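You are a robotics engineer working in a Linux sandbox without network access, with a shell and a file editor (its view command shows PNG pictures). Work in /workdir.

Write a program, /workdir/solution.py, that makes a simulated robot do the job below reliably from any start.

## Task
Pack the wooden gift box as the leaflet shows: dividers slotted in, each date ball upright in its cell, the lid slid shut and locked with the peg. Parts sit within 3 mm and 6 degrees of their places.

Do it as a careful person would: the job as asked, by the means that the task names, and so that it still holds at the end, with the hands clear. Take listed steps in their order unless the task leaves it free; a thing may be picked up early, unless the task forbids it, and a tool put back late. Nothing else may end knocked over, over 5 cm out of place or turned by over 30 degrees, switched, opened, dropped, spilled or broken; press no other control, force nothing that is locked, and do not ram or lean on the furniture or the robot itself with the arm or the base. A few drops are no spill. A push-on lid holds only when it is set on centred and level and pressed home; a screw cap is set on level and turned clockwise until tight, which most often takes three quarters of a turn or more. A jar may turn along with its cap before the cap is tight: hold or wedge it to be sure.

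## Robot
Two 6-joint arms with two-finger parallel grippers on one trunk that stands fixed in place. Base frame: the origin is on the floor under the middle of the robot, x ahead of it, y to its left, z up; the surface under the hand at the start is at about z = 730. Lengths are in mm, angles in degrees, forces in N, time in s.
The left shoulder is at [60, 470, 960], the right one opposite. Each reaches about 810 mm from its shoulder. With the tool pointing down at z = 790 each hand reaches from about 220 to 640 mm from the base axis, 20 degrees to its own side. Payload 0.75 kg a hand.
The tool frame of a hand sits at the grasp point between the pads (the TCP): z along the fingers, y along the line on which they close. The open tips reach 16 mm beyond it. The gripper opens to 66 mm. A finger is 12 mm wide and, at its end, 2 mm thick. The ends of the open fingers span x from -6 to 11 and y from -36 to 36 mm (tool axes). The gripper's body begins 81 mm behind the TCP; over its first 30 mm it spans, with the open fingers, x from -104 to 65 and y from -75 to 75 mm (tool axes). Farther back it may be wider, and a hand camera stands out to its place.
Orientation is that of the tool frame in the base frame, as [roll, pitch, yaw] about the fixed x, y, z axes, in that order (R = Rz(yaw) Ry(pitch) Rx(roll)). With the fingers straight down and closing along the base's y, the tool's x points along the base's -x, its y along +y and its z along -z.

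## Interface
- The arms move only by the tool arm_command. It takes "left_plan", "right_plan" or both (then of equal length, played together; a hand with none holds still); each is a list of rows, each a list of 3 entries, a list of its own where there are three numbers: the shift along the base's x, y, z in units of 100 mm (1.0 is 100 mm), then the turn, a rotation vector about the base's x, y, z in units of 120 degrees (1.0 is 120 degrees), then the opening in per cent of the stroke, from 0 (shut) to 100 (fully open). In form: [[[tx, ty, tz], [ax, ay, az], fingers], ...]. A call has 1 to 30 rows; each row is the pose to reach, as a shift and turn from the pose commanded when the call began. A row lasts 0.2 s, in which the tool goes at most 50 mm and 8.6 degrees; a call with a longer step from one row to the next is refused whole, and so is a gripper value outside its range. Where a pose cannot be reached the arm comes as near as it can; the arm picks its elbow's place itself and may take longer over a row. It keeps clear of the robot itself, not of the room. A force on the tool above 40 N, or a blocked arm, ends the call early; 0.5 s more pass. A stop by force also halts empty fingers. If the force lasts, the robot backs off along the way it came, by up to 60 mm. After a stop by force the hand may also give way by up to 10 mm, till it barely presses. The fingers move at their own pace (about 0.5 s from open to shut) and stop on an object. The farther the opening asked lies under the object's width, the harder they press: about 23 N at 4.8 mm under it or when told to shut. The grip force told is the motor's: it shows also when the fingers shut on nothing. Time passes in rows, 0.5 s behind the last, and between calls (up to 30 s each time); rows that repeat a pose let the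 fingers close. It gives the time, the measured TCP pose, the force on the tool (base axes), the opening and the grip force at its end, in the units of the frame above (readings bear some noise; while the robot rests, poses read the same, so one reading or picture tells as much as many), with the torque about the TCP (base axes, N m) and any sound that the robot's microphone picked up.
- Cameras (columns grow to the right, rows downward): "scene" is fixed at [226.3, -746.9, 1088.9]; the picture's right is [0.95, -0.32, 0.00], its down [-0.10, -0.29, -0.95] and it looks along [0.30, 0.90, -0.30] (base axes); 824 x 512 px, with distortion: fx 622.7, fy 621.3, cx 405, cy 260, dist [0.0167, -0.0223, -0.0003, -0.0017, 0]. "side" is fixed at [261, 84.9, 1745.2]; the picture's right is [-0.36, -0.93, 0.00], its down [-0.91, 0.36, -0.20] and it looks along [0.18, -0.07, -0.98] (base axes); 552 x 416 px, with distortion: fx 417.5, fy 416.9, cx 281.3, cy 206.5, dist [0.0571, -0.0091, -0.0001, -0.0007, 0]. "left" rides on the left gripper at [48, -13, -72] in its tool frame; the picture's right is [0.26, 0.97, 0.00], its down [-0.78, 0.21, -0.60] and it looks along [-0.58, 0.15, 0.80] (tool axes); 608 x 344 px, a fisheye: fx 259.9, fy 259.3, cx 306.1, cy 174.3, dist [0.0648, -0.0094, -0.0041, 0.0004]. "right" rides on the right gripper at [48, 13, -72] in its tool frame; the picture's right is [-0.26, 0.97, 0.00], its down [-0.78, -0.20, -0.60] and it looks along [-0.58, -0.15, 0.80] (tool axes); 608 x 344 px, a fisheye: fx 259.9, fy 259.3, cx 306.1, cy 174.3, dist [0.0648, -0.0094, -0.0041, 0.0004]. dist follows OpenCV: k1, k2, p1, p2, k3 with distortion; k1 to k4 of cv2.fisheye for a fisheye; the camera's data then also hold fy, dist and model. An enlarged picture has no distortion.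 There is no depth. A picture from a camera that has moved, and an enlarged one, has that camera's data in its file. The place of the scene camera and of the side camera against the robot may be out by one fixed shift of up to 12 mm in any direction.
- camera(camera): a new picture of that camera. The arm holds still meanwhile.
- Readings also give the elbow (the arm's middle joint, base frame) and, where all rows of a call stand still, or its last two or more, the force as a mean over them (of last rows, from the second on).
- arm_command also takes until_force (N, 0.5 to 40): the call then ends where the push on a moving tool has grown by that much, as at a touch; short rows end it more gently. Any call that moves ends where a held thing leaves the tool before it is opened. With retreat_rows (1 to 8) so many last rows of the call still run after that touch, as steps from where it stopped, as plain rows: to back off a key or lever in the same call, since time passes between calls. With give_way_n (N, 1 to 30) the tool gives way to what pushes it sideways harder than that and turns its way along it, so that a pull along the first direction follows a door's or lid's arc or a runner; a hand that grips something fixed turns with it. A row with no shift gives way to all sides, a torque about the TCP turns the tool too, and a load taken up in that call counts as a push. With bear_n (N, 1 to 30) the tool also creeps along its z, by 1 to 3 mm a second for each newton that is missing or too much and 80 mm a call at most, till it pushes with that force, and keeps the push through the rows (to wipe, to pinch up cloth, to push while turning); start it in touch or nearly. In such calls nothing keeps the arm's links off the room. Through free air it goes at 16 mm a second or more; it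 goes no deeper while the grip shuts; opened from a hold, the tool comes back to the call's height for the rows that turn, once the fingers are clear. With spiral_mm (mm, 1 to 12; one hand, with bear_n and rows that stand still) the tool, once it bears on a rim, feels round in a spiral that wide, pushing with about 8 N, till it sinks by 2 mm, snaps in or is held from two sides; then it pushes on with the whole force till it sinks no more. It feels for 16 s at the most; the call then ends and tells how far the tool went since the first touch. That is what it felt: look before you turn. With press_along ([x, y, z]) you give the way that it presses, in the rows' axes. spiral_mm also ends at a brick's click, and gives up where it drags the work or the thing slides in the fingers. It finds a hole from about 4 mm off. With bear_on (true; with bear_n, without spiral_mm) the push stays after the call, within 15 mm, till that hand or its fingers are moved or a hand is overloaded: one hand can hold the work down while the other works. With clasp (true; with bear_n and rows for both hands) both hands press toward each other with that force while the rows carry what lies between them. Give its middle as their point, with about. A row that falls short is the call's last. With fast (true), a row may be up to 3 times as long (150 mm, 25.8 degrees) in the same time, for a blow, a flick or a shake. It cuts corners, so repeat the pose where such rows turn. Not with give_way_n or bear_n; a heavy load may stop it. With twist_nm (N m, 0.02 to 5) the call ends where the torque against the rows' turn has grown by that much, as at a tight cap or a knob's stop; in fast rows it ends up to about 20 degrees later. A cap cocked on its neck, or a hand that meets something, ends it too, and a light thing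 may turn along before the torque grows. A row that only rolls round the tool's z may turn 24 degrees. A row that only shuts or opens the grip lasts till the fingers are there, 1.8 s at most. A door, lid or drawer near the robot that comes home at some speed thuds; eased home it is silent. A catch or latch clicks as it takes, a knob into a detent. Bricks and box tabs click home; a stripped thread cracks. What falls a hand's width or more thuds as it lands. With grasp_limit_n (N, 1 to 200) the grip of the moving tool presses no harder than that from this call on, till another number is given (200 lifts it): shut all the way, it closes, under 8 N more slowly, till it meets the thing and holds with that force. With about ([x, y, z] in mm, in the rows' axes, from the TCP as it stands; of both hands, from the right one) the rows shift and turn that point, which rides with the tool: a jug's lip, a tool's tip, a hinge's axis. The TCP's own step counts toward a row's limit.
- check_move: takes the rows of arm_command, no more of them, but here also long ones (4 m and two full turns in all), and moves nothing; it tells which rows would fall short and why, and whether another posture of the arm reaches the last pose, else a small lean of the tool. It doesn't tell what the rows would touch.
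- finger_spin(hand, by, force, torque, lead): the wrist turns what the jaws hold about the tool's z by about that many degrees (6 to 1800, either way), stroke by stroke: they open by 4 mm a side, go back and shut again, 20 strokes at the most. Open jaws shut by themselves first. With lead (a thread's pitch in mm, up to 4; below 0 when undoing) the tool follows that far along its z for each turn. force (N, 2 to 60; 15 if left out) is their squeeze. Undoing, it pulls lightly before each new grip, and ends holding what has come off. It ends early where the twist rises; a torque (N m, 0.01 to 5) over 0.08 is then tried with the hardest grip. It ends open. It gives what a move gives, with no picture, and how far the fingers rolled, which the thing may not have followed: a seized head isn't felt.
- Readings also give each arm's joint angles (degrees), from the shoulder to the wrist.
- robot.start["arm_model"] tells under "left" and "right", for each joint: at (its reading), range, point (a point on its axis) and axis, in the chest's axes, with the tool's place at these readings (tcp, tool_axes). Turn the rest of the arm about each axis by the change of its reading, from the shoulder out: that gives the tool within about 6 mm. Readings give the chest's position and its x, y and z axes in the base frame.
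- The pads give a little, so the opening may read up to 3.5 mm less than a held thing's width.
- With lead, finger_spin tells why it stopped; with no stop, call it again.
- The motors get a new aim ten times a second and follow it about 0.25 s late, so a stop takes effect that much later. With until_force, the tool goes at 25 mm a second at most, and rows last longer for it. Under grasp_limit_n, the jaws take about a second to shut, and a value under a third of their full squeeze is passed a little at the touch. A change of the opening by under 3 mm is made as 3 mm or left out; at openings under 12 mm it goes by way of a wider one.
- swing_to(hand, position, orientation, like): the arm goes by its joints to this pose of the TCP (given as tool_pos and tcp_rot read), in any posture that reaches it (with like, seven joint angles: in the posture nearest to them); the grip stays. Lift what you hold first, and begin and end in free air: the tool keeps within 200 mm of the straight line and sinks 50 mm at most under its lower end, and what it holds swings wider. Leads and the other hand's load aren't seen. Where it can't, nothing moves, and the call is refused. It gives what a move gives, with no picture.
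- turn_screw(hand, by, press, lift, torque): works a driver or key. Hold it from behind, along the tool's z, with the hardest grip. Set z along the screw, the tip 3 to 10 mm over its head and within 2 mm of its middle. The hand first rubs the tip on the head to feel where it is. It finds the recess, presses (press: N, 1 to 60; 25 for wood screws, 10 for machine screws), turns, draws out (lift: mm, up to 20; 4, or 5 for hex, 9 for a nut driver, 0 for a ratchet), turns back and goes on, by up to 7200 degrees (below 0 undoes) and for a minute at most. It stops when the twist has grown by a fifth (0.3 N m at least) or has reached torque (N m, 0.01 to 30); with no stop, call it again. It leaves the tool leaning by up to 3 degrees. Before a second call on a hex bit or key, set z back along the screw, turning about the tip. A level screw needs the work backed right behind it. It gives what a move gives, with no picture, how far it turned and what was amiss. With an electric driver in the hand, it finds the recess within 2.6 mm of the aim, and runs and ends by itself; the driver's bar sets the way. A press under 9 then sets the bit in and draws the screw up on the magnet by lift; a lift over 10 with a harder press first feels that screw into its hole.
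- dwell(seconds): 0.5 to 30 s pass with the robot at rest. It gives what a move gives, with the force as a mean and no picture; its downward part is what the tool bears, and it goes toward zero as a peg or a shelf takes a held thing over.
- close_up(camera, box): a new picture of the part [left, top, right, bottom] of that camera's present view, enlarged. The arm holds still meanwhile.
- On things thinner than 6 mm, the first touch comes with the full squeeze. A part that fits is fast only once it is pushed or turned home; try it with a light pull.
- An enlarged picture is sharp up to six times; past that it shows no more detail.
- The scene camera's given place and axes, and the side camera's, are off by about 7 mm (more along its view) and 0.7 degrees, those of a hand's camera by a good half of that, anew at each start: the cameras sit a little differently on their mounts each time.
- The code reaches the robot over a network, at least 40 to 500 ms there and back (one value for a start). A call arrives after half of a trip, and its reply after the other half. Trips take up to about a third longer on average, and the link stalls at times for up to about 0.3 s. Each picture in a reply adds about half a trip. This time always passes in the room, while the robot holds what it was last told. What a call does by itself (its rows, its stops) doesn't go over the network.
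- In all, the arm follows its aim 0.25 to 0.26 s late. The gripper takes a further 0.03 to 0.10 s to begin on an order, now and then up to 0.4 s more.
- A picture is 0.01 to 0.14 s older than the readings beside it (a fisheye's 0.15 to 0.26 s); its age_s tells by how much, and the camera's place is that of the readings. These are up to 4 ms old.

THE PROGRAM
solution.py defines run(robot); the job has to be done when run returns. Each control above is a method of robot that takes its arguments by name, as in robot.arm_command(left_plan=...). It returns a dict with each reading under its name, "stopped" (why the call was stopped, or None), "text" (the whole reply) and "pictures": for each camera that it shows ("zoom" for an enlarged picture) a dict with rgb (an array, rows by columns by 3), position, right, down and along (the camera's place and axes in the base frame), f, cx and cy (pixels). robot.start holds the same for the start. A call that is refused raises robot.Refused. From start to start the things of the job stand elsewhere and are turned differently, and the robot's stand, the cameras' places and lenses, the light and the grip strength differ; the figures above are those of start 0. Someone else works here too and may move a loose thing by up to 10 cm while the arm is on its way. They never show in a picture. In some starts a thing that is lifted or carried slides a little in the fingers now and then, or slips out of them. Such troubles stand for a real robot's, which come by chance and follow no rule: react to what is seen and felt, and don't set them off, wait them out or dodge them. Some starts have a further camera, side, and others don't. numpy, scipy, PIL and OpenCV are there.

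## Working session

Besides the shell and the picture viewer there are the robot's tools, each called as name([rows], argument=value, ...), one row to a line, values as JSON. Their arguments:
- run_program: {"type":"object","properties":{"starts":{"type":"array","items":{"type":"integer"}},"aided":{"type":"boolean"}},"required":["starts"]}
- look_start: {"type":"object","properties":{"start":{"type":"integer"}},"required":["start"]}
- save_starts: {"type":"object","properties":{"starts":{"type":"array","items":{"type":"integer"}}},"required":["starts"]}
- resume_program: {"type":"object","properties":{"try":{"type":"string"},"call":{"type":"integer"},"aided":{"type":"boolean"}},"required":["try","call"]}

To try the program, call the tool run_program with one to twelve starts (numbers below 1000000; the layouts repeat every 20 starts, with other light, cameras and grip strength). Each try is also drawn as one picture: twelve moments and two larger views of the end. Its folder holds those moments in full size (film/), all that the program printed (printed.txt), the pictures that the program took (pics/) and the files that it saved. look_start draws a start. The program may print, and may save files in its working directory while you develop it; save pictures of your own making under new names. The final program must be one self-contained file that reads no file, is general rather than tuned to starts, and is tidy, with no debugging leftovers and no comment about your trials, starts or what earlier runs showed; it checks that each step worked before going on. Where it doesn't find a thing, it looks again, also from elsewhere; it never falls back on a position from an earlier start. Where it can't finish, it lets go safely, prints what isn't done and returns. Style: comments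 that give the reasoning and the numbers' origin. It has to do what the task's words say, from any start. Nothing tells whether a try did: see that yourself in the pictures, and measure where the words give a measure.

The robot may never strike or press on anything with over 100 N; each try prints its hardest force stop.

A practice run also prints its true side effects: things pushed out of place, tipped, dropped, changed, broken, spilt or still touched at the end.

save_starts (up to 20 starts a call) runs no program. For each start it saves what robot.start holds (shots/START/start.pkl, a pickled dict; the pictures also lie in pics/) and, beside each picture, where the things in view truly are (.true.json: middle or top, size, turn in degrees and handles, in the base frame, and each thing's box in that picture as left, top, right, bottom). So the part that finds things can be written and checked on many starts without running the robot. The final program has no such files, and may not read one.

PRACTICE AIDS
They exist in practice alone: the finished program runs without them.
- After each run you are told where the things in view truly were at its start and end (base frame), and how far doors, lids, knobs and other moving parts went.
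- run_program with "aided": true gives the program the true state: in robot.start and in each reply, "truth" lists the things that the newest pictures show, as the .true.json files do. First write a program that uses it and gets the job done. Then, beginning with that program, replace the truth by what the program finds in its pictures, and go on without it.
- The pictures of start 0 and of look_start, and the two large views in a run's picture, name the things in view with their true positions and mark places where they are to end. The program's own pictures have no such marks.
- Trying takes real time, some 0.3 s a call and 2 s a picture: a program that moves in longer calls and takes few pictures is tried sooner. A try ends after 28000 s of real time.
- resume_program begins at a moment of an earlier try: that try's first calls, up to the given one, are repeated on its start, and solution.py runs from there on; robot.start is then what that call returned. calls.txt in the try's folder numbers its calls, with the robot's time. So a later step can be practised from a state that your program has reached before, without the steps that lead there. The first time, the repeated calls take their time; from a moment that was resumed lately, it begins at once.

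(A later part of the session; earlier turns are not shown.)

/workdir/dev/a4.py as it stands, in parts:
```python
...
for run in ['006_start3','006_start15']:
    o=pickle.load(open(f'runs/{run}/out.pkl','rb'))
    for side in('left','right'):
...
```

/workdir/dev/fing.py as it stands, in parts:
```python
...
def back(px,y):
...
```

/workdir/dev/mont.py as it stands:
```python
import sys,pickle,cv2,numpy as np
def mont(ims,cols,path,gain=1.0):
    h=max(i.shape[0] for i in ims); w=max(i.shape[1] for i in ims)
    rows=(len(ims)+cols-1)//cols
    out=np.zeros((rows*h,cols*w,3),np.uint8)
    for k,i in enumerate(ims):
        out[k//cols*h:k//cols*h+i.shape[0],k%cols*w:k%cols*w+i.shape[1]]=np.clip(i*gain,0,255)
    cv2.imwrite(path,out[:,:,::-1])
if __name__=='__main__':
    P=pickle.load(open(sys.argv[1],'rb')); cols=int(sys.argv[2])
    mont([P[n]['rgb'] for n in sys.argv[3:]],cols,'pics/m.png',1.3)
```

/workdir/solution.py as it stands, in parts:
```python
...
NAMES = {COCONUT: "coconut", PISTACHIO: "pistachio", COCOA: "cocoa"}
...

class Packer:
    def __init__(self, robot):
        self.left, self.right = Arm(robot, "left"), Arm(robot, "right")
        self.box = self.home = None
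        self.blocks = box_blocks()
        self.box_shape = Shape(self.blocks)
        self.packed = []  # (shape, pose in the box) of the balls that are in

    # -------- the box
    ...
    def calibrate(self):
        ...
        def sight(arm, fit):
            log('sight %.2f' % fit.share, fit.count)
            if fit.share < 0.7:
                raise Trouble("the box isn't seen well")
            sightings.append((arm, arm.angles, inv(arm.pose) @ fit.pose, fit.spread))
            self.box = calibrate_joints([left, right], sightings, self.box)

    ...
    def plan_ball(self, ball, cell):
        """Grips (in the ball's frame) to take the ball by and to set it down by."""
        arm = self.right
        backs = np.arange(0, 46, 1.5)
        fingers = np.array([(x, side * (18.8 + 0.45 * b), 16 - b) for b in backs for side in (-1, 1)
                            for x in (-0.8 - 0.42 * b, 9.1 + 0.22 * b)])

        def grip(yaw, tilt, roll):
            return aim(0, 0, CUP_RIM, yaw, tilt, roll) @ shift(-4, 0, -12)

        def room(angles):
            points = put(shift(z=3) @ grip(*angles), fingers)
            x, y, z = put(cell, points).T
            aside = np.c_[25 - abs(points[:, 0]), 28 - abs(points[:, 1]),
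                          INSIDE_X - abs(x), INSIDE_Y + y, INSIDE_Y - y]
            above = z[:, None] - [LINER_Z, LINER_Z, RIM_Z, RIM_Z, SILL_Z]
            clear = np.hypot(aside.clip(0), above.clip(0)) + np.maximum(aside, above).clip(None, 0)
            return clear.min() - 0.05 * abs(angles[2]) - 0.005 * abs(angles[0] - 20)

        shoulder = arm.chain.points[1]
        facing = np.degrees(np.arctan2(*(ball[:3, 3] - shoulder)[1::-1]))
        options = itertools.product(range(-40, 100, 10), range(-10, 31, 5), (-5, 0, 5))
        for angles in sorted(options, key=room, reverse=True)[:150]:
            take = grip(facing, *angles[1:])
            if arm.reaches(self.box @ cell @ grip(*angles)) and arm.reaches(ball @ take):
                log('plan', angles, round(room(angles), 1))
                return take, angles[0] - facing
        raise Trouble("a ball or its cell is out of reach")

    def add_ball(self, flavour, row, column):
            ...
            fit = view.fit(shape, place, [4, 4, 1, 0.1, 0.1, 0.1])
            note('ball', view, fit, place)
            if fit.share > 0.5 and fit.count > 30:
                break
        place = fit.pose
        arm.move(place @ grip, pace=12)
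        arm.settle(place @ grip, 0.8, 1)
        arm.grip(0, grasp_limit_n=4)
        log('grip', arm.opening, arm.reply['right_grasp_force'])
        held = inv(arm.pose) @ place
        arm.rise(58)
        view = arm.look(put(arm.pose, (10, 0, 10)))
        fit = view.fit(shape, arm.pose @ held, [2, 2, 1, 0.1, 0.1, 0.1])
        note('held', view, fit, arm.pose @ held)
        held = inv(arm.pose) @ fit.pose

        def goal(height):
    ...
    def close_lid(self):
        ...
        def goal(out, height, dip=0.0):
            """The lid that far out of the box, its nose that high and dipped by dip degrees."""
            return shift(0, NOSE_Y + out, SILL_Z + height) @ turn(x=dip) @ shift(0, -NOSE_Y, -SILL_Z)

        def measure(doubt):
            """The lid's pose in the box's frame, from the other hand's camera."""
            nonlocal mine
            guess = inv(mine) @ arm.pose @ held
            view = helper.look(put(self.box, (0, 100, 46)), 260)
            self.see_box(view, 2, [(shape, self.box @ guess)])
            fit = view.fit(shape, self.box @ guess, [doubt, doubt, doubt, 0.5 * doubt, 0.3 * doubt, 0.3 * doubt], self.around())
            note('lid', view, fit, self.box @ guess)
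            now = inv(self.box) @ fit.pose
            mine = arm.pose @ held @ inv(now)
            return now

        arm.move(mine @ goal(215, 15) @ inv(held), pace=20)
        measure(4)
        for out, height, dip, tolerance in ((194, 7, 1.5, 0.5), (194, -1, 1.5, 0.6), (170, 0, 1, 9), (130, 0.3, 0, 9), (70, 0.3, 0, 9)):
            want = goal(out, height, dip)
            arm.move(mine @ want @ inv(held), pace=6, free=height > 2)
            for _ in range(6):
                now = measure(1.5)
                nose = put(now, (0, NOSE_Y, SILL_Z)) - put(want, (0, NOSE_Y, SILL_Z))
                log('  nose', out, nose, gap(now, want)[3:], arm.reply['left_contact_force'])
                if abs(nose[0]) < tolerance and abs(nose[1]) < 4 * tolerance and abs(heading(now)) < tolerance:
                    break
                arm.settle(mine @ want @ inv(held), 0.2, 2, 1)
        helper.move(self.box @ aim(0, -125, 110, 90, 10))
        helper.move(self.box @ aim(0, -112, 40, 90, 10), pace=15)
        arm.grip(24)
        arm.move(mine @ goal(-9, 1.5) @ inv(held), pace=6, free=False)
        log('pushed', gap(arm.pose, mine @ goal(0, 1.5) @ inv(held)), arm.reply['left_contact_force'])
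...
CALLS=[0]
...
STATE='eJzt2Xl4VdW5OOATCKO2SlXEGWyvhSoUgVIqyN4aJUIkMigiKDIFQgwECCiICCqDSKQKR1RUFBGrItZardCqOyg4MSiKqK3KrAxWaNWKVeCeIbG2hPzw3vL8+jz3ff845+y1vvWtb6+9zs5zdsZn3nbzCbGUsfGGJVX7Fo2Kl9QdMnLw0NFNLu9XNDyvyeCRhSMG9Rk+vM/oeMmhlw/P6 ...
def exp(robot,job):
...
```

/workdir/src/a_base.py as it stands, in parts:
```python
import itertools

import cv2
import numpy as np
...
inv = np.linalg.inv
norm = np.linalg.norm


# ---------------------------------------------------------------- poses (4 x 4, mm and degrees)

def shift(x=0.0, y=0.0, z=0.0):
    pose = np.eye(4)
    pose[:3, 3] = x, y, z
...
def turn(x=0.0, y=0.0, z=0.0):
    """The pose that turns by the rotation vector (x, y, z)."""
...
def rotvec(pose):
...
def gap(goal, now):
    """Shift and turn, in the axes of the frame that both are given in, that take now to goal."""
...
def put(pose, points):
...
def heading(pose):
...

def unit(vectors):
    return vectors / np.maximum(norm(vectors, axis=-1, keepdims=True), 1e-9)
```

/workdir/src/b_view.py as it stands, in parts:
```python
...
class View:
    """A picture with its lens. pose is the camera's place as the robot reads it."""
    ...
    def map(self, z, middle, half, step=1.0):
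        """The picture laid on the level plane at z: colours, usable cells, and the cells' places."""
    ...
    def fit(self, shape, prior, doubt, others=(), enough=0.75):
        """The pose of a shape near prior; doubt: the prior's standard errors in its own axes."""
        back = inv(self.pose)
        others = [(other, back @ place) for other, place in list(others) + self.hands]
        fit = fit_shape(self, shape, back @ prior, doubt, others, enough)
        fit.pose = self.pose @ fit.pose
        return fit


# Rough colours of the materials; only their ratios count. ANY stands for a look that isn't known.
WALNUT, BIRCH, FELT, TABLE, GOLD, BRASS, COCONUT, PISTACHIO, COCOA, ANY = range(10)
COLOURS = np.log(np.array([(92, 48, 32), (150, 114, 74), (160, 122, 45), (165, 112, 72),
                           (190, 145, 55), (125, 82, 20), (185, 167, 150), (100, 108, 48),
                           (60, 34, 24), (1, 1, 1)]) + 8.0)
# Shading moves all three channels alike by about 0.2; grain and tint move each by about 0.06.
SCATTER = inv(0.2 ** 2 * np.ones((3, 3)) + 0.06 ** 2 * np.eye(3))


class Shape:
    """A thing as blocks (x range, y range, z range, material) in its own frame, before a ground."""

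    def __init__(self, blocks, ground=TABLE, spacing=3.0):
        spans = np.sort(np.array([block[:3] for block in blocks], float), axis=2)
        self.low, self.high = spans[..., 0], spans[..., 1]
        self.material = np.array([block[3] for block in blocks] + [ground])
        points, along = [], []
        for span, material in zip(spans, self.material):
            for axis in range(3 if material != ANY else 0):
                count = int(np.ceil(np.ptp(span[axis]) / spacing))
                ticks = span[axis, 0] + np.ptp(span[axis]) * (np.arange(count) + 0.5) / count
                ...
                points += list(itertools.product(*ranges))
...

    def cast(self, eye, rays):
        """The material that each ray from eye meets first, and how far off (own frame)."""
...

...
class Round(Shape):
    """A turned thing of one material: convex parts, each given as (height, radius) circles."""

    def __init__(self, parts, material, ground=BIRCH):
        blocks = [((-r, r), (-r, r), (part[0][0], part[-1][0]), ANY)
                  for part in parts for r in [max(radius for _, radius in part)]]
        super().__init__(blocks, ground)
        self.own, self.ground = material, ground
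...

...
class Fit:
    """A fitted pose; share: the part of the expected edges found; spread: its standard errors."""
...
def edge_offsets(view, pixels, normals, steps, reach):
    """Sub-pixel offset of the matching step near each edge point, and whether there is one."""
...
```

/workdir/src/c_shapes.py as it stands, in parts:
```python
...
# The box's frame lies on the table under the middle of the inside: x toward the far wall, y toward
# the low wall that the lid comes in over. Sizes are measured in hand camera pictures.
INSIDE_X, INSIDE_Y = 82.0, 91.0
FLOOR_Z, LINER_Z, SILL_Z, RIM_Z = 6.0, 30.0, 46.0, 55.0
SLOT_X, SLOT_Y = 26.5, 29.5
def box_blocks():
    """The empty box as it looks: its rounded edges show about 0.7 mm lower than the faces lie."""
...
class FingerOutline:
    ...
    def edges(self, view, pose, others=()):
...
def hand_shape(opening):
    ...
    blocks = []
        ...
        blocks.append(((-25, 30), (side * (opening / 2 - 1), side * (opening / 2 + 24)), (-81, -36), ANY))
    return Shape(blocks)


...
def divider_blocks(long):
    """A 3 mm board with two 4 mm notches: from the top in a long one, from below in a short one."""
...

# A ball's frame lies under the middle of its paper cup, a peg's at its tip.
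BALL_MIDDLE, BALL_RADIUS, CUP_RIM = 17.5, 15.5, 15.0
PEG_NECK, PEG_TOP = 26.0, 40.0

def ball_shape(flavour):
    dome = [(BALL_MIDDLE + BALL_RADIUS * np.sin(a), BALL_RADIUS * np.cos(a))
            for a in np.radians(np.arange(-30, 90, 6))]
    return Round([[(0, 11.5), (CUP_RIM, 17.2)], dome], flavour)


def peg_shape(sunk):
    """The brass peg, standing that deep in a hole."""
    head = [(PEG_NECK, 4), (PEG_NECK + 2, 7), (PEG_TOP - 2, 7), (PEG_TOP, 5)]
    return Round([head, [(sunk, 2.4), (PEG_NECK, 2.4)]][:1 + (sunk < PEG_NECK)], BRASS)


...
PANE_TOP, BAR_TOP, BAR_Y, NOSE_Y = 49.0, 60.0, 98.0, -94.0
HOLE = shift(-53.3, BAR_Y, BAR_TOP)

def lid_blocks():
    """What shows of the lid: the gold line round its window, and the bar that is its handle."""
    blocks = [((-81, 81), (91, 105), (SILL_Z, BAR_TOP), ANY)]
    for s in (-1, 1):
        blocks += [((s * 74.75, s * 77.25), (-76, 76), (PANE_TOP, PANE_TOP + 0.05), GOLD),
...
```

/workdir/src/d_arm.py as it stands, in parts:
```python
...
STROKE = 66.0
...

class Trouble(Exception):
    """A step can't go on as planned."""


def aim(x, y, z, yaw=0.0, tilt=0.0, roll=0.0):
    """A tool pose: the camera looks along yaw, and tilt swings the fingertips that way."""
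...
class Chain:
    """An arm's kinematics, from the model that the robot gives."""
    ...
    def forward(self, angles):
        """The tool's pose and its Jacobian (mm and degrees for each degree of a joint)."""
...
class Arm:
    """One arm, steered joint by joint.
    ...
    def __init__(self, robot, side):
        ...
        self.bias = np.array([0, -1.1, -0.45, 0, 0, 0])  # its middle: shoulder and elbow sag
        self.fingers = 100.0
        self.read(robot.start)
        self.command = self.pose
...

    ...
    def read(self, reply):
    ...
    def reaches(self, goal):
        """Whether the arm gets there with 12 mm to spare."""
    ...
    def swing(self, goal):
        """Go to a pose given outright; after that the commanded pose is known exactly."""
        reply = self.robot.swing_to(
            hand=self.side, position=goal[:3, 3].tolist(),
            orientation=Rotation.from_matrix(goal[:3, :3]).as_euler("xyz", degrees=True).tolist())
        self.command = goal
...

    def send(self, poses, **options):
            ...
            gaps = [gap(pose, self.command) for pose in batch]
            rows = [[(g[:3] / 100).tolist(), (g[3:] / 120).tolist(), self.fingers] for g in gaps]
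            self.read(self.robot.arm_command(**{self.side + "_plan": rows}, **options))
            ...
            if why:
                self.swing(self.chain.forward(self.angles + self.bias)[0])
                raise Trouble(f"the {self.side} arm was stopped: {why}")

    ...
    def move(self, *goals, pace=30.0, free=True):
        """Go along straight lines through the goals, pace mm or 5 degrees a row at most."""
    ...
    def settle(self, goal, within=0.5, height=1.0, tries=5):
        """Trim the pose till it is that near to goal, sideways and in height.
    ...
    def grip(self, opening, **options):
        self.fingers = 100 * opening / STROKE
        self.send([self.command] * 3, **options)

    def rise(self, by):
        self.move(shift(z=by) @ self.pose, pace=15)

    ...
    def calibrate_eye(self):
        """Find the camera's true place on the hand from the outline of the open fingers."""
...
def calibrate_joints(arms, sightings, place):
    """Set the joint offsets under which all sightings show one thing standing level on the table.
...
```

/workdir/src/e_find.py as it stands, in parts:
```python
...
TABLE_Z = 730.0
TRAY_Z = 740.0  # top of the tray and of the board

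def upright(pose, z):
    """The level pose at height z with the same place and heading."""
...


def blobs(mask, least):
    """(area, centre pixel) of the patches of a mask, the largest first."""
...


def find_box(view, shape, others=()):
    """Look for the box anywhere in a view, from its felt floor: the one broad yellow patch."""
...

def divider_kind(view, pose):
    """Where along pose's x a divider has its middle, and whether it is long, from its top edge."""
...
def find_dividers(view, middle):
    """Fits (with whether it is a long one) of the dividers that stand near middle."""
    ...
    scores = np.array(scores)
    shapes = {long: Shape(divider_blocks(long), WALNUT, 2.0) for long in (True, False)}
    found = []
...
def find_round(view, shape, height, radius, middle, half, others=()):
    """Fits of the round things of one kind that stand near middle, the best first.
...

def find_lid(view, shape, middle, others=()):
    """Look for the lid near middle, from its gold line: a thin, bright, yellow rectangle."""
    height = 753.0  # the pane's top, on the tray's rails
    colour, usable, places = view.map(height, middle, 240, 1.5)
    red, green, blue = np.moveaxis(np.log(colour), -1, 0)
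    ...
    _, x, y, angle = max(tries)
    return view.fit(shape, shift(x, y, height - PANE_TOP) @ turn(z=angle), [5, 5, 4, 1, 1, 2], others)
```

```bash
cd /workdir && mkdir -p old && cp -r src old/src_v1 && python3 - <<'E'
import re
# ---------- base
s=open('src/a_base.py').read()
s=s.replace('''norm = np.linalg.norm

''','''norm = np.linalg.norm


class Trouble(Exception):
    """A step can't go on as planned."""

''')
s=s.replace('''def unit(vectors):''','''def upright(pose, z=None):
    """The level pose with the same place and heading, at height z if that is given."""
    return shift(pose[0, 3], pose[1, 3], pose[2, 3] if z is None else z) @ turn(z=heading(pose))


def unit(vectors):''')
open('src/a_base.py','w').write(s)
# ---------- view
s=open('src/b_view.py').read()
s=s.replace('''        fit.pose = self.pose @ fit.pose
        return fit
''','''        fit.pose = self.pose @ fit.pose
        return fit

    def locate(self, shape, guess, doubt, others=()):
        """The pose of a thing that should be near guess. A poor fit is tried again more widely."""
        fit = self.fit(shape, guess, doubt, others)
        if fit.share < shape.least + 0.2:
            wide = self.fit(shape, guess, 3 * np.array(doubt), others)
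            fit = wide if wide.share * wide.count > 1.2 * fit.share * fit.count else fit
        if not shape.shown_by(fit):
            raise Trouble(f"the {shape.name} isn't seen where it should be")
        return fit.pose
''')
s=s.replace('''    """A thing as blocks (x range, y range, z range, material) in its own frame, before a ground."""

    def __init__(self, blocks, ground=TABLE, spacing=3.0):
''','''    """A thing as blocks (x range, y range, z range, material) in its own frame, before a ground.

    It counts as seen where the share least of its expected edge points is found, and fewest of them.
    """

    def __init__(self, name, blocks, ground=TABLE, spacing=3.0, least=0.5, fewest=30):
        self.name, self.least, self.fewest = name, least, fewest
''')
s=s.replace('''    def cast(self, eye, rays):''','''    def shown_by(self, fit):
        return fit.share >= self.least and fit.count >= self.fewest

    def cast(self, eye, rays):''')
s=s.replace('''    def __init__(self, parts, material, ground=BIRCH):''','''    def __init__(self, name, parts, material, ground=BIRCH, least=0.5):''')
s=s.replace("super().__init__(blocks, ground)","super().__init__(name, blocks, ground, least=least, fewest=9)")
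open('src/b_view.py','w').write(s)
# ---------- shapes
s=open('src/c_shapes.py').read()
s=s.replace("    return Shape(blocks)\n",'    return Shape("hand", blocks)\n')
s=s.replace('''def ball_shape(flavour):
''','''NAMES = {COCONUT: "coconut ball", PISTACHIO: "pistachio ball", COCOA: "cocoa ball"}


def ball_shape(flavour):
''')
s=s.replace("return Round([[(0, 11.5), (CUP_RIM, 17.2)], dome], flavour)","return Round(NAMES[flavour], [[(0, 11.5), (CUP_RIM, 17.2)], dome], flavour, least=0.33)")
s=s.replace("return Round([head, [(sunk","return Round(\"peg\", [head, [(sunk")
s=s.replace('''def lid_blocks():
    """What shows of the lid: the gold line round its window, and the bar that is its handle."""
    blocks = [((-81, 81), (91, 105), (SILL_Z, BAR_TOP), ANY)]
''','''def lid_blocks(bar=ANY):
    """What shows of the lid: the gold line round its window, and the bar that is its handle."""
    blocks = [((-81, 81), (91, 105), (SILL_Z, BAR_TOP), bar)]
''')
s=s.replace('''# A ball's frame lies''','''def divider_shape(long, spacing=1.5):
    return Shape("long divider" if long else "short divider", divider_blocks(long), WALNUT, spacing)


# A ball's frame lies''')
s+='''

LID = Shape("lid", lid_blocks(), WALNUT, least=0.4, fewest=50)
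'''
open('src/c_shapes.py','w').write(s)
# ---------- arm
s=open('src/d_arm.py').read()
s=s.replace('''class Trouble(Exception):
    """A step can't go on as planned."""


''','')
s=s.replace('''        self.fingers = 100.0
''','''        self.asked = STROKE  # the opening that goes with every row
        self.load = self.held = self.source = None  # what it holds, its pose in the hand, whence
''')
s=s.replace('''        reply = self.robot.swing_to(
            hand=self.side, position=goal[:3, 3].tolist(),
''','''        reply = self.robot.swing_to(
            hand=self.side, position=goal[:3, 3].tolist(), like=self.reply[self.side + "_joint angles"],
''')
s=s.replace("(g[3:] / 120).tolist(), self.fingers] for g in gaps]","(g[3:] / 120).tolist(), 100 * self.asked / STROKE]\n                    for g in gaps]")
s=s.replace('''                self.swing(self.chain.forward(self.angles + self.bias)[0])
''','''                # Good enough to get clear by; the next swing makes the command known again.
                self.command = self.chain.forward(self.angles + self.bias)[0]
''')
s=s.replace('''        self.fingers = 100 * opening / STROKE
        self.send''','''        self.asked = opening
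        self.send''')
s=s.replace('''    def rise(self, by):''','''    def release(self, opening):
        self.load = None
        self.grip(opening)

    def carry(self, *goals, **options):
        """Move so that the load, not the tool, goes through the goals."""
        self.move(*(goal @ inv(self.held) for goal in goals), **options)

    def rise(self, by):''')
open('src/d_arm.py','w').write(s)
# ---------- find
s=open('src/e_find.py').read()
a=s.index('def upright'); b=s.index('def blobs'); s=s[:a]+s[b:]
s=s.replace("shapes = {long: Shape(divider_blocks(long), WALNUT, 2.0) for long in (True, False)}","shapes = {long: divider_shape(long, 2.0) for long in (True, False)}")
s=s.replace('''def find_lid(view, shape, middle, others=()):
    """Look for the lid near middle, from its gold line: a thin, bright, yellow rectangle."""
    height = 753.0  # the pane's top, on the tray's rails
''','''def find_lid(view, middle, height):
    """Look for the lid near middle, from its gold line: a thin, bright, yellow rectangle."""
''')
s=s.replace("return view.fit(shape, shift(x, y, height - PANE_TOP) @ turn(z=angle), [5, 5, 4, 1, 1, 2], others)","return view.fit(LID, shift(x, y, height - PANE_TOP) @ turn(z=angle), [5, 5, 4, 1, 1, 2])")
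open('src/e_find.py','w').write(s)
E
cat > src/f_job.py <<'E'


# ---------------------------------------------------------------- the job

# The leaflet's view from above, as (row from near to far, column from right to left).
CELLS = {COCONUT: [(1, 1), (0, 0), (-1, -1)], PISTACHIO: [(-1, 1), (0, -1), (1, 0)],
         COCOA: [(1, -1), (-1, 0), (0, 1)]}
WORK = shift(378, 28, TABLE_Z)
PARK = {"left": aim(420, 350, 920, -90), "right": aim(440, -260, 900, 10)}


def bearing(arm, pose):
    """The heading from an arm's shoulder to a pose."""
    x, y, _ = pose[:3, 3] - arm.chain.points[1]
    return np.degrees(np.arctan2(y, x))


class Packer:
    def __init__(self, robot):
        self.robot = robot
        self.arms = self.left, self.right = Arm(robot, "left"), Arm(robot, "right")
        self.box = self.home = None
        self.blocks = []
        self.build(box_blocks())
        self.balls = {}  # cell: (shape, pose in the box)
        self.shut = False

    # -------- shared means

    def build(self, blocks):
        """Add to the box's model what has become a part of it."""
        self.blocks = self.blocks + blocks
        self.box_shape = Shape("box", self.blocks, fewest=45)

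    def around(self):
        """The box and the balls in it: what may stand before or behind another thing."""
        return [(self.box_shape, self.box)] + [(shape, self.box @ at) for shape, at in self.balls.values()]

    def see_box(self, view, doubt=2.0, others=()):
        """Bring the box's pose up to date, as this camera in this posture sees it."""
        self.box = view.locate(self.box_shape, upright(self.box), [doubt, doubt, 1.5, 0.5, 0.5, 0.6 * doubt],
                               self.around()[1:] + list(others))

    def see_load(self, arm, view, doubt, others=()):
        """The pose of what an arm holds, which may have slid in the fingers."""
        pose = view.locate(arm.load, arm.pose @ arm.held, doubt, others)
        if np.abs(gap(inv(arm.held) @ inv(arm.pose) @ pose, np.eye(4)) / doubt).max() > 2:
            arm.held = inv(arm.pose) @ pose
        return pose

    def search(self, arm, what, spots, find):
        """Look from one spot after another till find gives something."""
        arm.asked = STROKE
        for spot in spots:
            arm.move(spot)
            found = find()
            if found is not None:
                return found
        raise Trouble(f"no {what} is to be seen")

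    def take(self, arm, shape, place, grip, doubt, opening, widths, squeeze=200):
        """Come down on a thing seen at place, looking again on the way, and grip it.

        grip is the tool's pose in the thing's frame, widths the openings that a good grip reads.
        """
        arm.asked = max(opening, 52)
        arm.move(shift(z=45) @ place @ grip)
        place = arm.look(put(place @ grip, (0, 0, 12))).locate(shape, place, doubt)
        arm.asked = opening
        arm.move(place @ grip, pace=12)
        arm.settle(place @ grip, 0.8, 1)
        now = arm.look(put(arm.pose, (10, 0, 12))).locate(shape, place, 0.4 * np.array(doubt))
        if norm(gap(now @ grip, arm.pose)[:3]) > 4:
            raise Trouble(f"the {shape.name} doesn't stand between the fingers")
        arm.grip(0, grasp_limit_n=squeeze)
        if not widths[0] < arm.opening < widths[1]:
            arm.grip(opening)
            raise Trouble(f"the fingers didn't get the {shape.name}")
        arm.load, arm.held, arm.source = shape, inv(arm.pose) @ now, now

    # -------- the box

    def calibrate(self):
        """Find the box, and with it the faults of cameras and joints, from seven sides."""
        left, right = self.arms
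        left.swing(aim(440, 110, 950, 0, -10))
        right.swing(aim(420, -300, 900))
        for arm in self.arms:
            if not arm.calibrate_eye():
                arm.rise(-40)
                arm.calibrate_eye()
        sightings = []

        def sight(arm, fit):
            if fit.share < 0.7:
                raise Trouble("the box isn't seen well")
            sightings.append((arm, arm.angles, inv(arm.pose) @ fit.pose, fit.spread))
            self.box = calibrate_joints(self.arms, sightings, self.box)

        fit = find_box(left.look(), self.box_shape)
        self.box = upright(fit.pose, TABLE_Z)
        sight(left, fit)
        for pose in (aim(-110, 60, 170, -25), aim(-70, 30, 130, -90, 15), aim(-20, 150, 150, -80)):
            left.move(shift(*self.box[:3, 3]) @ pose)
            sight(left, left.look().fit(self.box_shape, self.box, [6, 6, 3, 1, 1, 2]))
        left.move(PARK["left"])
        right.move(shift(*self.box[:3, 3]) @ aim(-110, -130, 170, 45, 10))
        sight(right, find_box(right.look(), self.box_shape))
        for pose in (aim(-130, -50, 130, 10, 25), aim(-30, -140, 130, 90, 20)):
            right.move(shift(*self.box[:3, 3]) @ pose)
            sight(right, right.look().fit(self.box_shape, self.box, [6, 6, 3, 1, 1, 2]))
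        right.move(PARK["right"])
        self.home = self.box

    def free_arm(self):
        return self.right if self.left.load else self.left

    def find_box_again(self):
        arm = self.free_arm()

        def find():
            view = arm.look()
            fit = view.fit(self.box_shape, self.box, [5, 5, 3, 0.5, 0.5, 3], self.around()[1:])
            if fit.share < 0.65:
                fit = find_box(view, self.box_shape, self.shut)
            return fit.pose if fit.share > 0.55 and fit.count > 150 else None

        spots = [aim(x, 28 + arm.sign * y, 910, arm.sign * yaw) for x, y, yaw in
                 ((400, 110, -90), (480, 130, -90), (380, 60, -30))]
        self.box = self.search(arm, "box", filter(arm.reaches, spots), find)

    def drag_box(self, goal):
        """Slide the box over the table, held by the rim of its near wall."""
        arm = self.free_arm()
        tips = PANE_TOP + 1.5 if self.shut else 39
        grips = [aim(-86.5, 0, tips, -90 * arm.sign, tilt) @ shift(-4, 0, -16) for tilt in range(5, 36, 5)]
        grips = [grip for grip in grips if arm.reaches(self.box @ grip) and arm.reaches(goal @ grip)]
        if not grips:
            raise Trouble("the box is out of reach")
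        grip = grips[0]
        arm.asked = 26
        arm.move(self.box @ shift(z=45) @ grip)
        self.see_box(arm.look(), 4)
        arm.move(self.box @ grip, pace=12)
        arm.settle(self.box @ grip, 1.5, 1)
        arm.grip(0, grasp_limit_n=200)
        if not 3 < arm.opening < 11:
            arm.grip(26)
            raise Trouble("the fingers didn't get the box's wall")
        # The arm trails its command by some mm under the drag.
        beyond = shift(*(5 * unit(goal[:3, 3] - self.box[:3, 3]))) @ goal
        arm.move(beyond @ inv(upright(self.box, TABLE_Z)) @ arm.pose, pace=8, free=False)
        self.box = goal
        arm.grip(26)
        arm.rise(60)
        arm.asked = STROKE
        arm.move(goal @ aim(0, 130 * arm.sign, 160, -90 * arm.sign))
        self.see_box(arm.look(), 5)

    def fetch_box(self):
        for _ in range(3):
            error = gap(self.box, WORK)
            if abs(error[0]) < 16 and abs(error[1]) < 11 and abs(error[5]) < 5:
                return
            self.drag_box(WORK)
        raise Trouble("the box doesn't come to where both arms reach it")

    def return_box(self):
        self.right.move(PARK["right"])
        self.find_box_again()
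        if norm(gap(self.box, self.home)[:2]) > 25:
            self.drag_box(self.home)
        self.left.move(PARK["left"])

    # -------- dividers

    def take_divider(self, long):
        arm, middle = self.left, (390, 300, TRAY_Z + 20)

        def find():
            found = [fit.pose for fit, kind in find_dividers(arm.look(middle), middle) if kind == long]
            # The farthest first: no other then stands between it and the camera's side of the hand.
            return max(found, key=lambda pose: pose[0, 3], default=None)

        shape = divider_shape(long)
        spots = aim(385, 330, 910, -90, -10), aim(420, 310, 930, -90, -10), aim(350, 350, 930, -80, -5)
        place = upright(self.search(arm, shape.name, spots, find), TRAY_Z)
        self.take(arm, shape, place, shift(-3, 0, 26) @ turn(x=180), [3, 3, 2, 0.5, 0.5, 1], 22, (0.8, 5))
        arm.rise(50)
        view = arm.look(put(arm.pose, (30, 0, 10)), 160)
        arm.held = inv(arm.pose) @ view.locate(shape, arm.pose @ arm.held, [2, 1, 1, 1, 1, 1])
        arm.rise(20)

    def add_divider(self, long, side):
        arm = self.left
        slot = (shift(side * SLOT_X, 0, FLOOR_Z) @ turn(z=90) if long
                else shift(0, side * SLOT_Y, FLOOR_Z) @ turn(z=180))
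        if not arm.load:
            self.take_divider(long)
        shape = arm.load

        def measure(doubt):
            view = arm.look(put(arm.pose, (20, -8, 16)))
            self.see_box(view, doubt, [(shape, arm.pose @ arm.held)])
            return self.see_load(arm, view, [1.5, 0.3, 0.5, 0.2, 0.4, 0.2], self.around())

        def goal(height, yaw=0):
            return self.box @ slot @ shift(z=height) @ turn(z=yaw)

        arm.carry(goal(60, 15))
        arm.held = inv(arm.pose) @ measure(3)
        arm.carry(goal(28, 15), pace=10)
        arm.settle(goal(26.5, 15) @ inv(arm.held), 0.6, 1.2)
        for _ in range(3):
            now = measure(1.5)
            if abs(gap(inv(goal(0)) @ now, np.eye(4))[0]) < 0.5:
                break
            arm.settle(goal(26.5, 15) @ inv(now) @ arm.pose, 0.3, 1.5, 2)
        arm.move(shift(*now[:3, 3]) @ turn(*rotvec(goal(0))) @ inv(now) @ arm.pose, free=False)
        for _ in range(4):
            for _ in range(6):
                now = measure(1.5)
                error = gap(inv(goal(26)) @ now, np.eye(4))
                if abs(error[1]) + 1.5 * abs(error[5]) < 0.65 and abs(error[2]) < 1.8:
                    break
                arm.settle(goal(26) @ inv(now) @ arm.pose, 0.15, 1.8, 1)
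            arm.grip(12)
            arm.grip(0)
            if arm.opening < 0.8:
                break
            arm.rise(2)
        else:
            raise Trouble("the divider doesn't drop into its slots")
        arm.release(12)
        arm.rise(40)
        arm.asked = STROKE
        arm.move(self.box @ aim(-60, 70, 130, -45))
        view = arm.look(put(self.box, (0, 0, 20)), 260)
        self.see_box(view, 2, [(shape, goal(0))])
        seat = inv(goal(0)) @ view.locate(shape, goal(0), [0.5, 0.5, 6, 1, 2, 0.3], self.around())
        if np.abs(put(seat, [(-85, 0, 0), (85, 0, 0)])[:, 2]).max() > 3:
            raise Trouble("the divider isn't home")
        self.build([(*put(slot, np.array(block[:3]).T).round(3).T, BIRCH) for block in divider_blocks(long)])

    # -------- balls

    def plan_ball(self, arm, cell, ball=None):
        """The tool's yaw, tilt and roll that leave the fingers most room in a cell."""
        backs = np.arange(0, 46, 1.5)
        fingers = np.array([(x, side * (18.8 + 0.45 * b), 16 - b) for b in backs for side in (-1, 1)
                            for x in (-0.8 - 0.42 * b, 9.1 + 0.22 * b)])

        def room(angles):
            points = put(shift(z=3) @ ball_grip(*angles), fingers)
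            x, y, z = put(cell, points).T
            aside = np.c_[25 - abs(points[:, 0]), 28 - abs(points[:, 1]),
                          INSIDE_X - abs(x), INSIDE_Y + y, INSIDE_Y - y]
            above = z[:, None] - [LINER_Z, LINER_Z, RIM_Z, RIM_Z, SILL_Z]
            clear = np.hypot(aside.clip(0), above.clip(0)) + np.maximum(aside, above).clip(None, 0)
            return clear.min() - 0.05 * abs(angles[2]) - 0.005 * abs(angles[0] + 20 * arm.sign)

        options = itertools.product(-arm.sign * np.arange(-40, 100, 10), range(-10, 31, 5), (-5, 0, 5))
        for angles in sorted(options, key=room, reverse=True)[:150]:
            if arm.reaches(self.box @ cell @ ball_grip(*angles)) and (
                    ball is None or arm.reaches(ball @ ball_grip(bearing(arm, ball), *angles[1:]))):
                return angles
        raise Trouble("a ball or its cell is out of reach")

    def take_ball(self, flavour, cell):
        arm, shape = self.right, ball_shape(flavour)

        def find():
            found = find_round(arm.look(), shape, 18, 16.5, (500, -220), 220, self.around())
            found = [fit.pose for fit in found if np.abs(put(inv(self.box), fit.pose[:3, 3])[:2]).max() > 105]
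            return min(found, key=lambda pose: norm(pose[:3, 3] - arm.chain.points[1]), default=None)

        spots = aim(490, -215, 890, 0, 5), aim(450, -160, 890, 10), aim(430, -310, 890, 20), aim(540, -260, 890, 20, 10)
        place = self.search(arm, shape.name, spots, find)
        yaw, tilt, roll = self.plan_ball(arm, cell, place)
        self.take(arm, shape, place @ turn(z=bearing(arm, place) - yaw), ball_grip(yaw, tilt, roll),
                  [6, 6, 4, 0.1, 0.1, 0.1], 52, (29, 36), squeeze=4)
        arm.rise(58)
        view = arm.look(put(arm.pose, (10, 0, 10)))
        arm.held = inv(arm.pose) @ view.locate(shape, arm.pose @ arm.held, [2, 2, 1, 0.1, 0.1, 0.1])

    def set_ball_down(self, arm, cell):
        """From just over the floor: centre the ball, let go, and check before the fingers leave."""
        shape = arm.load

        def look(ball):
            view = arm.look(put(arm.pose, (10, 0, 16)))
            self.see_box(view, 1.5, [(shape, ball)])
            return view

        for last in (False, False, False, True):
            for _ in range(3):
                now = self.see_load(arm, look(arm.pose @ arm.held), [1.5, 1.5, 0.7, 0.1, 0.1, 0.1], self.around())
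                error = gap(self.box @ cell @ shift(z=2), now)[:3]
                if norm(error[:2]) < 0.9 and abs(error[2]) < 1.5:
                    break
                arm.settle(shift(*error) @ arm.pose, 0.3, 1.5, 1)
            arm.release(39)
            view = look(now)
            now = view.locate(shape, self.box @ cell, [1.5, 1.5, 0.1, 0.1, 0.1, 0.1], self.around())
            if last or norm(gap(self.box @ cell, now)[:2]) < 1.3:
                break
            arm.grip(0, grasp_limit_n=4)
            arm.load, arm.held = shape, inv(arm.pose) @ now
        return inv(self.box) @ now

    def add_ball(self, flavour, row, column):
        arm = self.right
        cell = shift(2 * SLOT_X * row, 2 * SLOT_Y * column, FLOOR_Z)
        if not arm.load:
            self.take_ball(flavour, cell)
        shape = arm.load
        arm.carry(self.box @ cell @ shift(z=62))
        arm.carry(self.box @ cell @ shift(z=40), pace=12)
        view = arm.look(put(arm.pose, (10, 0, 16)))
        self.see_box(view, 3, [(shape, arm.pose @ arm.held)])
        arm.held = inv(arm.pose) @ self.see_load(arm, view, [1.5, 1.5, 0.7, 0.1, 0.1, 0.1], self.around())
        arm.carry(self.box @ cell @ shift(z=12), pace=8)
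        arm.settle(self.box @ cell @ shift(z=12) @ inv(arm.held), 0.6, 2)
        arm.carry(self.box @ cell @ shift(z=2), pace=5, free=False)
        self.balls[row, column] = shape, self.set_ball_down(arm, cell)
        arm.rise(75)

    def check_balls(self):
        """Measure all balls from above, where their height doesn't matter."""
        self.right.move(PARK["right"])
        arm = self.left
        arm.asked = STROKE
        errors = {}
        for column in (1, 0, -1):
            arm.move(self.box @ aim(0, 59 * column + 25, 125, -90, 10))
            view = arm.look(put(self.box, (0, 59 * column, 20)))
            self.see_box(view, 2)
            for row in (-1, 0, 1):
                shape, at = self.balls.pop((row, column))
                at = inv(self.box) @ view.locate(shape, self.box @ at, [1.5, 1.5, 0.1, 0.1, 0.1, 0.1], self.around())
                self.balls[row, column] = shape, at
                errors[row, column] = at[:2, 3] - (2 * SLOT_X * row, 2 * SLOT_Y * column)
        return errors

    # -------- lid and peg

    def take_lid(self):
        arm = self.left

        def find():
            fit = find_lid(arm.look(), (540, 300), 753.0)
            return fit.pose if LID.shown_by(fit) and fit.count > 200 else None

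        spots = aim(510, 370, 910, -90), aim(560, 400, 920, -90), aim(450, 330, 930, -45)
        place = upright(self.search(arm, "lid", spots, find))
        grip = aim(0, BAR_Y, PANE_TOP + 2.5) @ shift(-4, 0, -16)
        self.take(arm, LID, place, grip, [3, 3, 2, 0.6, 0.6, 1], 30, (10, 16))
        arm.rise(45)
        arm.held = inv(arm.pose) @ arm.look().locate(LID, arm.pose @ arm.held, [2, 2, 2, 2, 1, 1])

    def close_lid(self):
        arm, helper = self.arms
        if not arm.load:
            self.take_lid()
        mine = self.box
        helper.asked = STROKE
        helper.move(self.box @ aim(0, -10, 130, 90, 25))

        def goal(out, height, dip=0.0):
            """The lid that far out of the box, its nose that high and dipped by dip degrees."""
            return shift(0, NOSE_Y + out, SILL_Z + height) @ turn(x=dip) @ shift(0, -NOSE_Y, -SILL_Z)

        def measure(doubt):
            """The lid's pose in the box's frame, from the other hand's camera."""
            nonlocal mine
            guess = inv(mine) @ arm.pose @ arm.held
            view = helper.look(put(self.box, (0, 100, 46)), 260)
            self.see_box(view, 2, [(LID, self.box @ guess)])
            doubt = doubt * np.array([1, 1, 1, 0.5, 0.3, 0.3])
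            now = inv(self.box) @ view.locate(LID, self.box @ guess, doubt, self.around())
            mine = arm.pose @ arm.held @ inv(now)
            return now

        arm.carry(mine @ goal(215, 15), pace=20)
        measure(4)
        for out, height, dip, within in ((194, 7, 1.5, 0.6), (194, -1, 1.5, 0.7), (170, 0, 1, 3),
                                         (130, 0.3, 0, 3), (70, 0.3, 0, 3)):
            want = goal(out, height, dip)
            arm.carry(mine @ want, pace=6, free=height > 2)
            for _ in range(10):
                now = measure(1.5)
                nose = put(now, (0, NOSE_Y, SILL_Z)) - put(want, (0, NOSE_Y, SILL_Z))
                if abs(nose[0]) < within and abs(nose[1]) < 3 and nose[2] < 2.2 and abs(heading(now)) < within:
                    break
                arm.settle(mine @ want @ inv(arm.held), 0.2, 1.5, 1)
            else:
                raise Trouble("the lid doesn't enter its grooves")
        helper.move(self.box @ aim(0, -125, 110, 90, 10))
        helper.move(self.box @ aim(0, -112, 40, 90, 10), pace=15)
        arm.release(24)
        arm.carry(mine @ goal(-9, 1.5), pace=6, free=False)
        arm.move(shift(y=3) @ arm.pose, free=False)
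        arm.rise(50)
        arm.asked = STROKE
        arm.move(PARK["left"])
        helper.move(shift(y=-10) @ helper.pose, shift(y=-10, z=90) @ helper.pose)
        helper.move(self.box @ aim(0, -50, 150, 90, 15))
        # The felt no longer shows under the lid.
        self.blocks = [(*block[:3], ANY if block[3] == FELT else block[3]) for block in self.blocks]
        self.build([])
        view = helper.look(put(self.box, (0, 0, 46)), 300)
        self.see_box(view, 5, [(LID, self.box)])
        lid = inv(self.box) @ view.locate(LID, self.box, [1, 4, 1, 0.3, 0.3, 0.3], self.around())
        if lid[1, 3] > 2:
            raise Trouble("the lid isn't shut")
        self.build(lid_blocks(WALNUT))
        self.shut = True

    def take_peg(self):
        arm, standing = self.right, peg_shape(12)

        def find():
            found = find_round(arm.look(), standing, 32, 8, (400, -260), 170, self.around())
            return found[0].pose if found else None

        spots = aim(370, -300, 890, 10), aim(420, -250, 880, 10), aim(330, -340, 880, 30)
        place = self.search(arm, "peg", spots, find)
        hole = self.box @ HOLE
        grips = [aim(0, 0, 35, bearing(arm, hole), tilt) @ shift(-4, 0, -12) for tilt in range(15, 36, 3)]
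        grips = [grip for grip in grips if arm.reaches(hole @ grip)]
        if not grips:
            raise Trouble("the peg's hole is out of reach")
        place = place @ turn(z=bearing(arm, place) - bearing(arm, hole))
        self.take(arm, standing, place, grips[0], [3, 3, 1.5, 0.5, 0.5, 0.1], 34, (10, 16))
        arm.load = peg_shape(0)
        arm.rise(70)
        view = arm.look(put(arm.pose @ arm.held, (0, 0, 20)), 160)
        arm.held = inv(arm.pose) @ view.locate(arm.load, arm.pose @ arm.held, [1.5, 1.5, 1.5, 2, 2, 0.1])

    def lock(self):
        arm = self.right
        if not arm.load:
            self.take_peg()
        shape, hole = arm.load, HOLE
        lid = upright(self.box)

        def look(peg):
            nonlocal lid
            view = arm.look(put(lid @ hole, (10, -15, 0)))
            lid = view.locate(LID, upright(lid), [2, 2, 2, 0.2, 0.2, 0.5], self.around()[1:] + [(shape, peg)])
            return view

        def measure():
            """The peg's tip in the hole's frame."""
            view = look(arm.pose @ arm.held)
            return put(inv(lid @ hole), self.see_load(arm, view, [0.7, 0.7, 0.5, 1, 1, 0.1], [(self.box_shape, lid)])[:3, 3])

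        arm.carry(lid @ hole @ shift(z=32))
        arm.carry(lid @ hole @ shift(z=18), pace=8)
        view = look(arm.pose @ arm.held)
        bore = Round("peg's hole", [[(-0.9, 3), (-0.8, 3)]], COCOA, WALNUT)
        hole = inv(lid) @ view.locate(bore, lid @ hole, [1.5, 1.5, 0.1, 0.1, 0.1, 0.1], [(shape, arm.pose @ arm.held)])
        for _ in range(4):
            arm.carry(lid @ hole @ shift(z=7), pace=6)
            for _ in range(6):
                tip = measure()
                if norm(tip[:2]) < 0.6 and 2.5 < tip[2] < 9:
                    break
                arm.settle(shift(*(lid[:3, :3] @ ((0, 0, 6) - tip))) @ arm.pose, 0.2, 3, 1)
            arm.move(shift(z=-8 - tip[2]) @ arm.pose, pace=3, free=False)
            if measure()[2] < -4:
                break
        else:
            raise Trouble("the peg doesn't enter the lid's hole")
        arm.move(shift(*(-2 * lid[:3, 1])) @ arm.pose, free=False)
        arm.release(24)
        arm.rise(30)
        seat = lid @ hole @ shift(z=-PEG_NECK)
        view = look(seat)
        peg = view.locate(peg_shape(PEG_NECK), seat, [0.3, 0.3, 6, 0.5, 0.5, 0.1], [(self.box_shape, lid)])
        arm.rise(40)
        if peg[2, 3] > seat[2, 3] + 3:
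            raise Trouble("the peg isn't home")

    # -------- trouble

    def get_clear(self):
        """Take both hands up and aside; one that no longer holds anything opens first."""
        for arm in self.arms:
            if arm.load and arm.opening < 0.8:
                arm.load = None
            if not arm.load and arm.asked < arm.opening + 4:
                arm.grip(min(arm.opening + 8, STROKE))
            if arm.pose[2, 3] < 860:
                arm.rise(865 - arm.pose[2, 3])
        for arm in self.arms:
            arm.swing(PARK[arm.side])

    def let_go(self):
        """Give up safely: what a hand still holds goes back to where it was taken."""
        self.get_clear()
        for arm in self.arms:
            if arm.load:
                arm.carry(shift(z=60) @ arm.source)
                arm.carry(shift(z=1) @ arm.source, pace=8, free=False)
                arm.release(arm.opening + 12)
        self.get_clear()

    def persist(self, what, step):
        """Do a step. After trouble: get clear, find the box again, fetch it if it has moved, retry."""
        for attempt in range(5):
            try:
                if attempt:
                    self.get_clear()
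                if attempt and self.home is not None:
                    self.find_box_again()
                    self.fetch_box()
                    self.get_clear()
                step()
                return True
            except (Trouble, self.robot.Refused) as trouble:
                print(f"Trouble with {what}: {trouble}.")
        return False

    def steps(self):
        """The leaflet's steps in its order, between fetching the box and putting it back."""
        steps = [("finding the box", self.calibrate), ("fetching the box", self.fetch_box)]
        for long, side in ((True, 1), (True, -1), (False, -1), (False, 1)):
            steps.append((f"a {divider_shape(long).name}", partial(self.add_divider, long, side)))
        steps.append(("making room", partial(self.left.move, PARK["left"])))
        for flavour, cells in CELLS.items():
            steps += [(f"a {NAMES[flavour]}", partial(self.add_ball, flavour, *cell)) for cell in cells]
        return steps + [("checking the balls", self.check_balls), ("the lid", self.close_lid),
                        ("the peg", self.lock), ("putting the box back", self.return_box)]
E
cat > src/z_run.py <<'E'


def run(robot):
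    packer = Packer(robot)
    steps = packer.steps()
    while steps and packer.persist(*steps[0]):
        steps.pop(0)
    if steps:
        print("Not done:", ", ".join(what for what, _ in steps))
        try:
            packer.let_go()
        except (Trouble, robot.Refused) as trouble:
            print(f"Trouble with letting go: {trouble}.")
E
python3 - <<'E'
s=open('/workdir/src/a_base.py').read()
s=s.replace("import itertools\n","import itertools\nfrom functools import partial\n"); open('/workdir/src/a_base.py','w').write(s)
s=open('/workdir/src/f_job.py').read()
s=s.replace('''class Packer:''','''def ball_grip(yaw, tilt, roll):
    """The tool's pose in a ball's frame: the pads' last few mm take the cup by its rim."""
    return aim(0, 0, CUP_RIM, yaw, tilt, roll) @ shift(-4, 0, -12)


class Packer:''')
open('/workdir/src/f_job.py','w').write(s)
s=open('/workdir/src/e_find.py').read()
a=s.index('def find_box'); b=s.index('def divider_kind')
s=s[:a]+'''def find_box(view, shape, shut=False):
    """Look for the box anywhere in a view: by its felt, the one broad yellow patch, or by its lid."""
    if shut:
        return view.fit(shape, find_lid(view, (470, 30), TABLE_Z + PANE_TOP).pose, [2, 2, 2, 0.5, 0.5, 1])
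    colour, usable, places = view.map(TABLE_Z + 15, (470, 30), 260, 2.0)
    red, green, blue = np.moveaxis(np.log(colour), -1, 0)
    yellow = 2 * green - red - blue
    # Felt lies about 0.6 above any of the woods in this measure, whatever the camera's tint.
    felt = usable & (yellow > np.median(yellow[usable]) + 0.3)
    felt = cv2.morphologyEx(felt.astype(np.uint8), cv2.MORPH_OPEN, np.ones((3, 3), np.uint8))
    felt = cv2.morphologyEx(felt, cv2.MORPH_CLOSE, np.ones((13, 13), np.uint8))
    best = Fit(np.eye(4))
    for _, (col, row) in blobs(felt, 800)[:2]:
        x, y, _ = places[int(row), int(col)]
        for angle in (0, -12, 12, -24, 24):
            fit = view.fit(shape, shift(x, y, TABLE_Z) @ turn(z=angle), [12, 12, 10, 3.5, 3.5, 5])
            if fit.count * fit.share > best.count * best.share:
                best = fit
            if best.share > 0.78 and best.count > 250:
                return best
    return best


'''+s[b:]
open('/workdir/src/e_find.py','w').write(s)
E
cat > dev/rec.py <<'E'


# ======== development harness
import pickle,base64,traceback,hashlib,sys,zlib,time as _time
np.set_printoptions(precision=1,suppress=True,linewidth=200)
REC=[]; CALLS=[0]; LOG=open('log.txt','w'); CLOCK=[0]; SHAPES={}
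def log(*a): print(CALLS[0],*a,file=LOG); LOG.flush()
class Counted:
    def __init__(s,r): s.r=r; s.start=r.start; s.Refused=r.Refused
    def __getattr__(s,n):
        f=getattr(s.r,n)
        def g(**k):
            CALLS[0]+=1; r=f(**k); CLOCK[0]=r.get('clock',CLOCK[0])
            if r.get('stopped'): log('STOP',n,r['stopped'])
            t=r.get('text','')
            for l in t.split('\n'):
                if 'sound' in l.lower() or 'heard' in l.lower(): log('SOUND',l[:200])
            if 'truth' in r and r['truth']: TRUTH[:]=r['truth']
            return r
        return g
TRUTH=[]
def caller():
    f=sys._getframe(2); out=[]
    while f and len(out)<2:
        if f.f_code.co_name not in('locate','see_box','see_load','<listcomp>','<genexpr>','run','persist','exp'): out.append(f.f_code.co_name)
        f=f.f_back
    return '<'.join(out)
def pack(sh): return SHAPES.setdefault(id(sh),(sh,(type(sh).__name__,sh.__dict__)))[1]
_fit=View.fit
def fit_(self,shape,prior,doubt,others=(),enough=0.75):
    f=_fit(self,shape,prior,doubt,others,enough); c=caller(); name=getattr(shape,'name','fingers')
    if not hasattr(self,'md5'): self.md5=hashlib.md5(np.ascontiguousarray(self.rgb)).hexdigest()
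    REC.append(dict(call=CALLS[0],md5=self.md5,pose=self.pose,shape=pack(shape),prior=prior,doubt=doubt,fit=f.pose,share=f.share,count=f.count,others=[(pack(s),p) for s,p in others],hands=[(pack(s),p) for s,p in self.hands],by=c))
    log(f'#{len(REC)-1}',c,name.replace(' ','_'),'%.2f'%f.share,f.count,gap(inv(prior)@f.pose,np.eye(4)),'@',f.pose[:3,3]); return f
View.fit=fit_
_grip=Arm.grip
def grip_(self,opening,**k): _grip(self,opening,**k); log('grip',self.side,round(opening,1),'->',self.opening,self.reply[self.side+'_grasp_force'])
Arm.grip=grip_
_follow=Arm.follow
def follow_(self,path,free=True):
    want=self.chain.forward(path[-1]+self.offset)[0]; was=self.pose
    _follow(self,path,free); log('  move',self.side[0],caller(),want[:3,3],'by %.1f'%norm(gap(want,was)[:3]),'miss',gap(self.pose,want)[:3],'F',np.array(self.reply[self.side+'_contact_force']))
Arm.follow=follow_
def small(v):
    return dict(rgb=np.zeros((v.height,v.width,3),np.uint8),f=v.focal[0],fy=v.focal[1],cx=v.centre[0]+.5*v.fisheye,cy=v.centre[1]+.5*v.fisheye,dist=v.dist,model='fisheye' if v.fisheye else '',position=v.pose[:3,3],right=v.pose[:3,0],down=v.pose[:3,1],along=v.pose[:3,2])
def save(job,index):
    st={k:v for k,v in job.__dict__.items() if k not in('left','right','arms','robot','box_shape','balls')}
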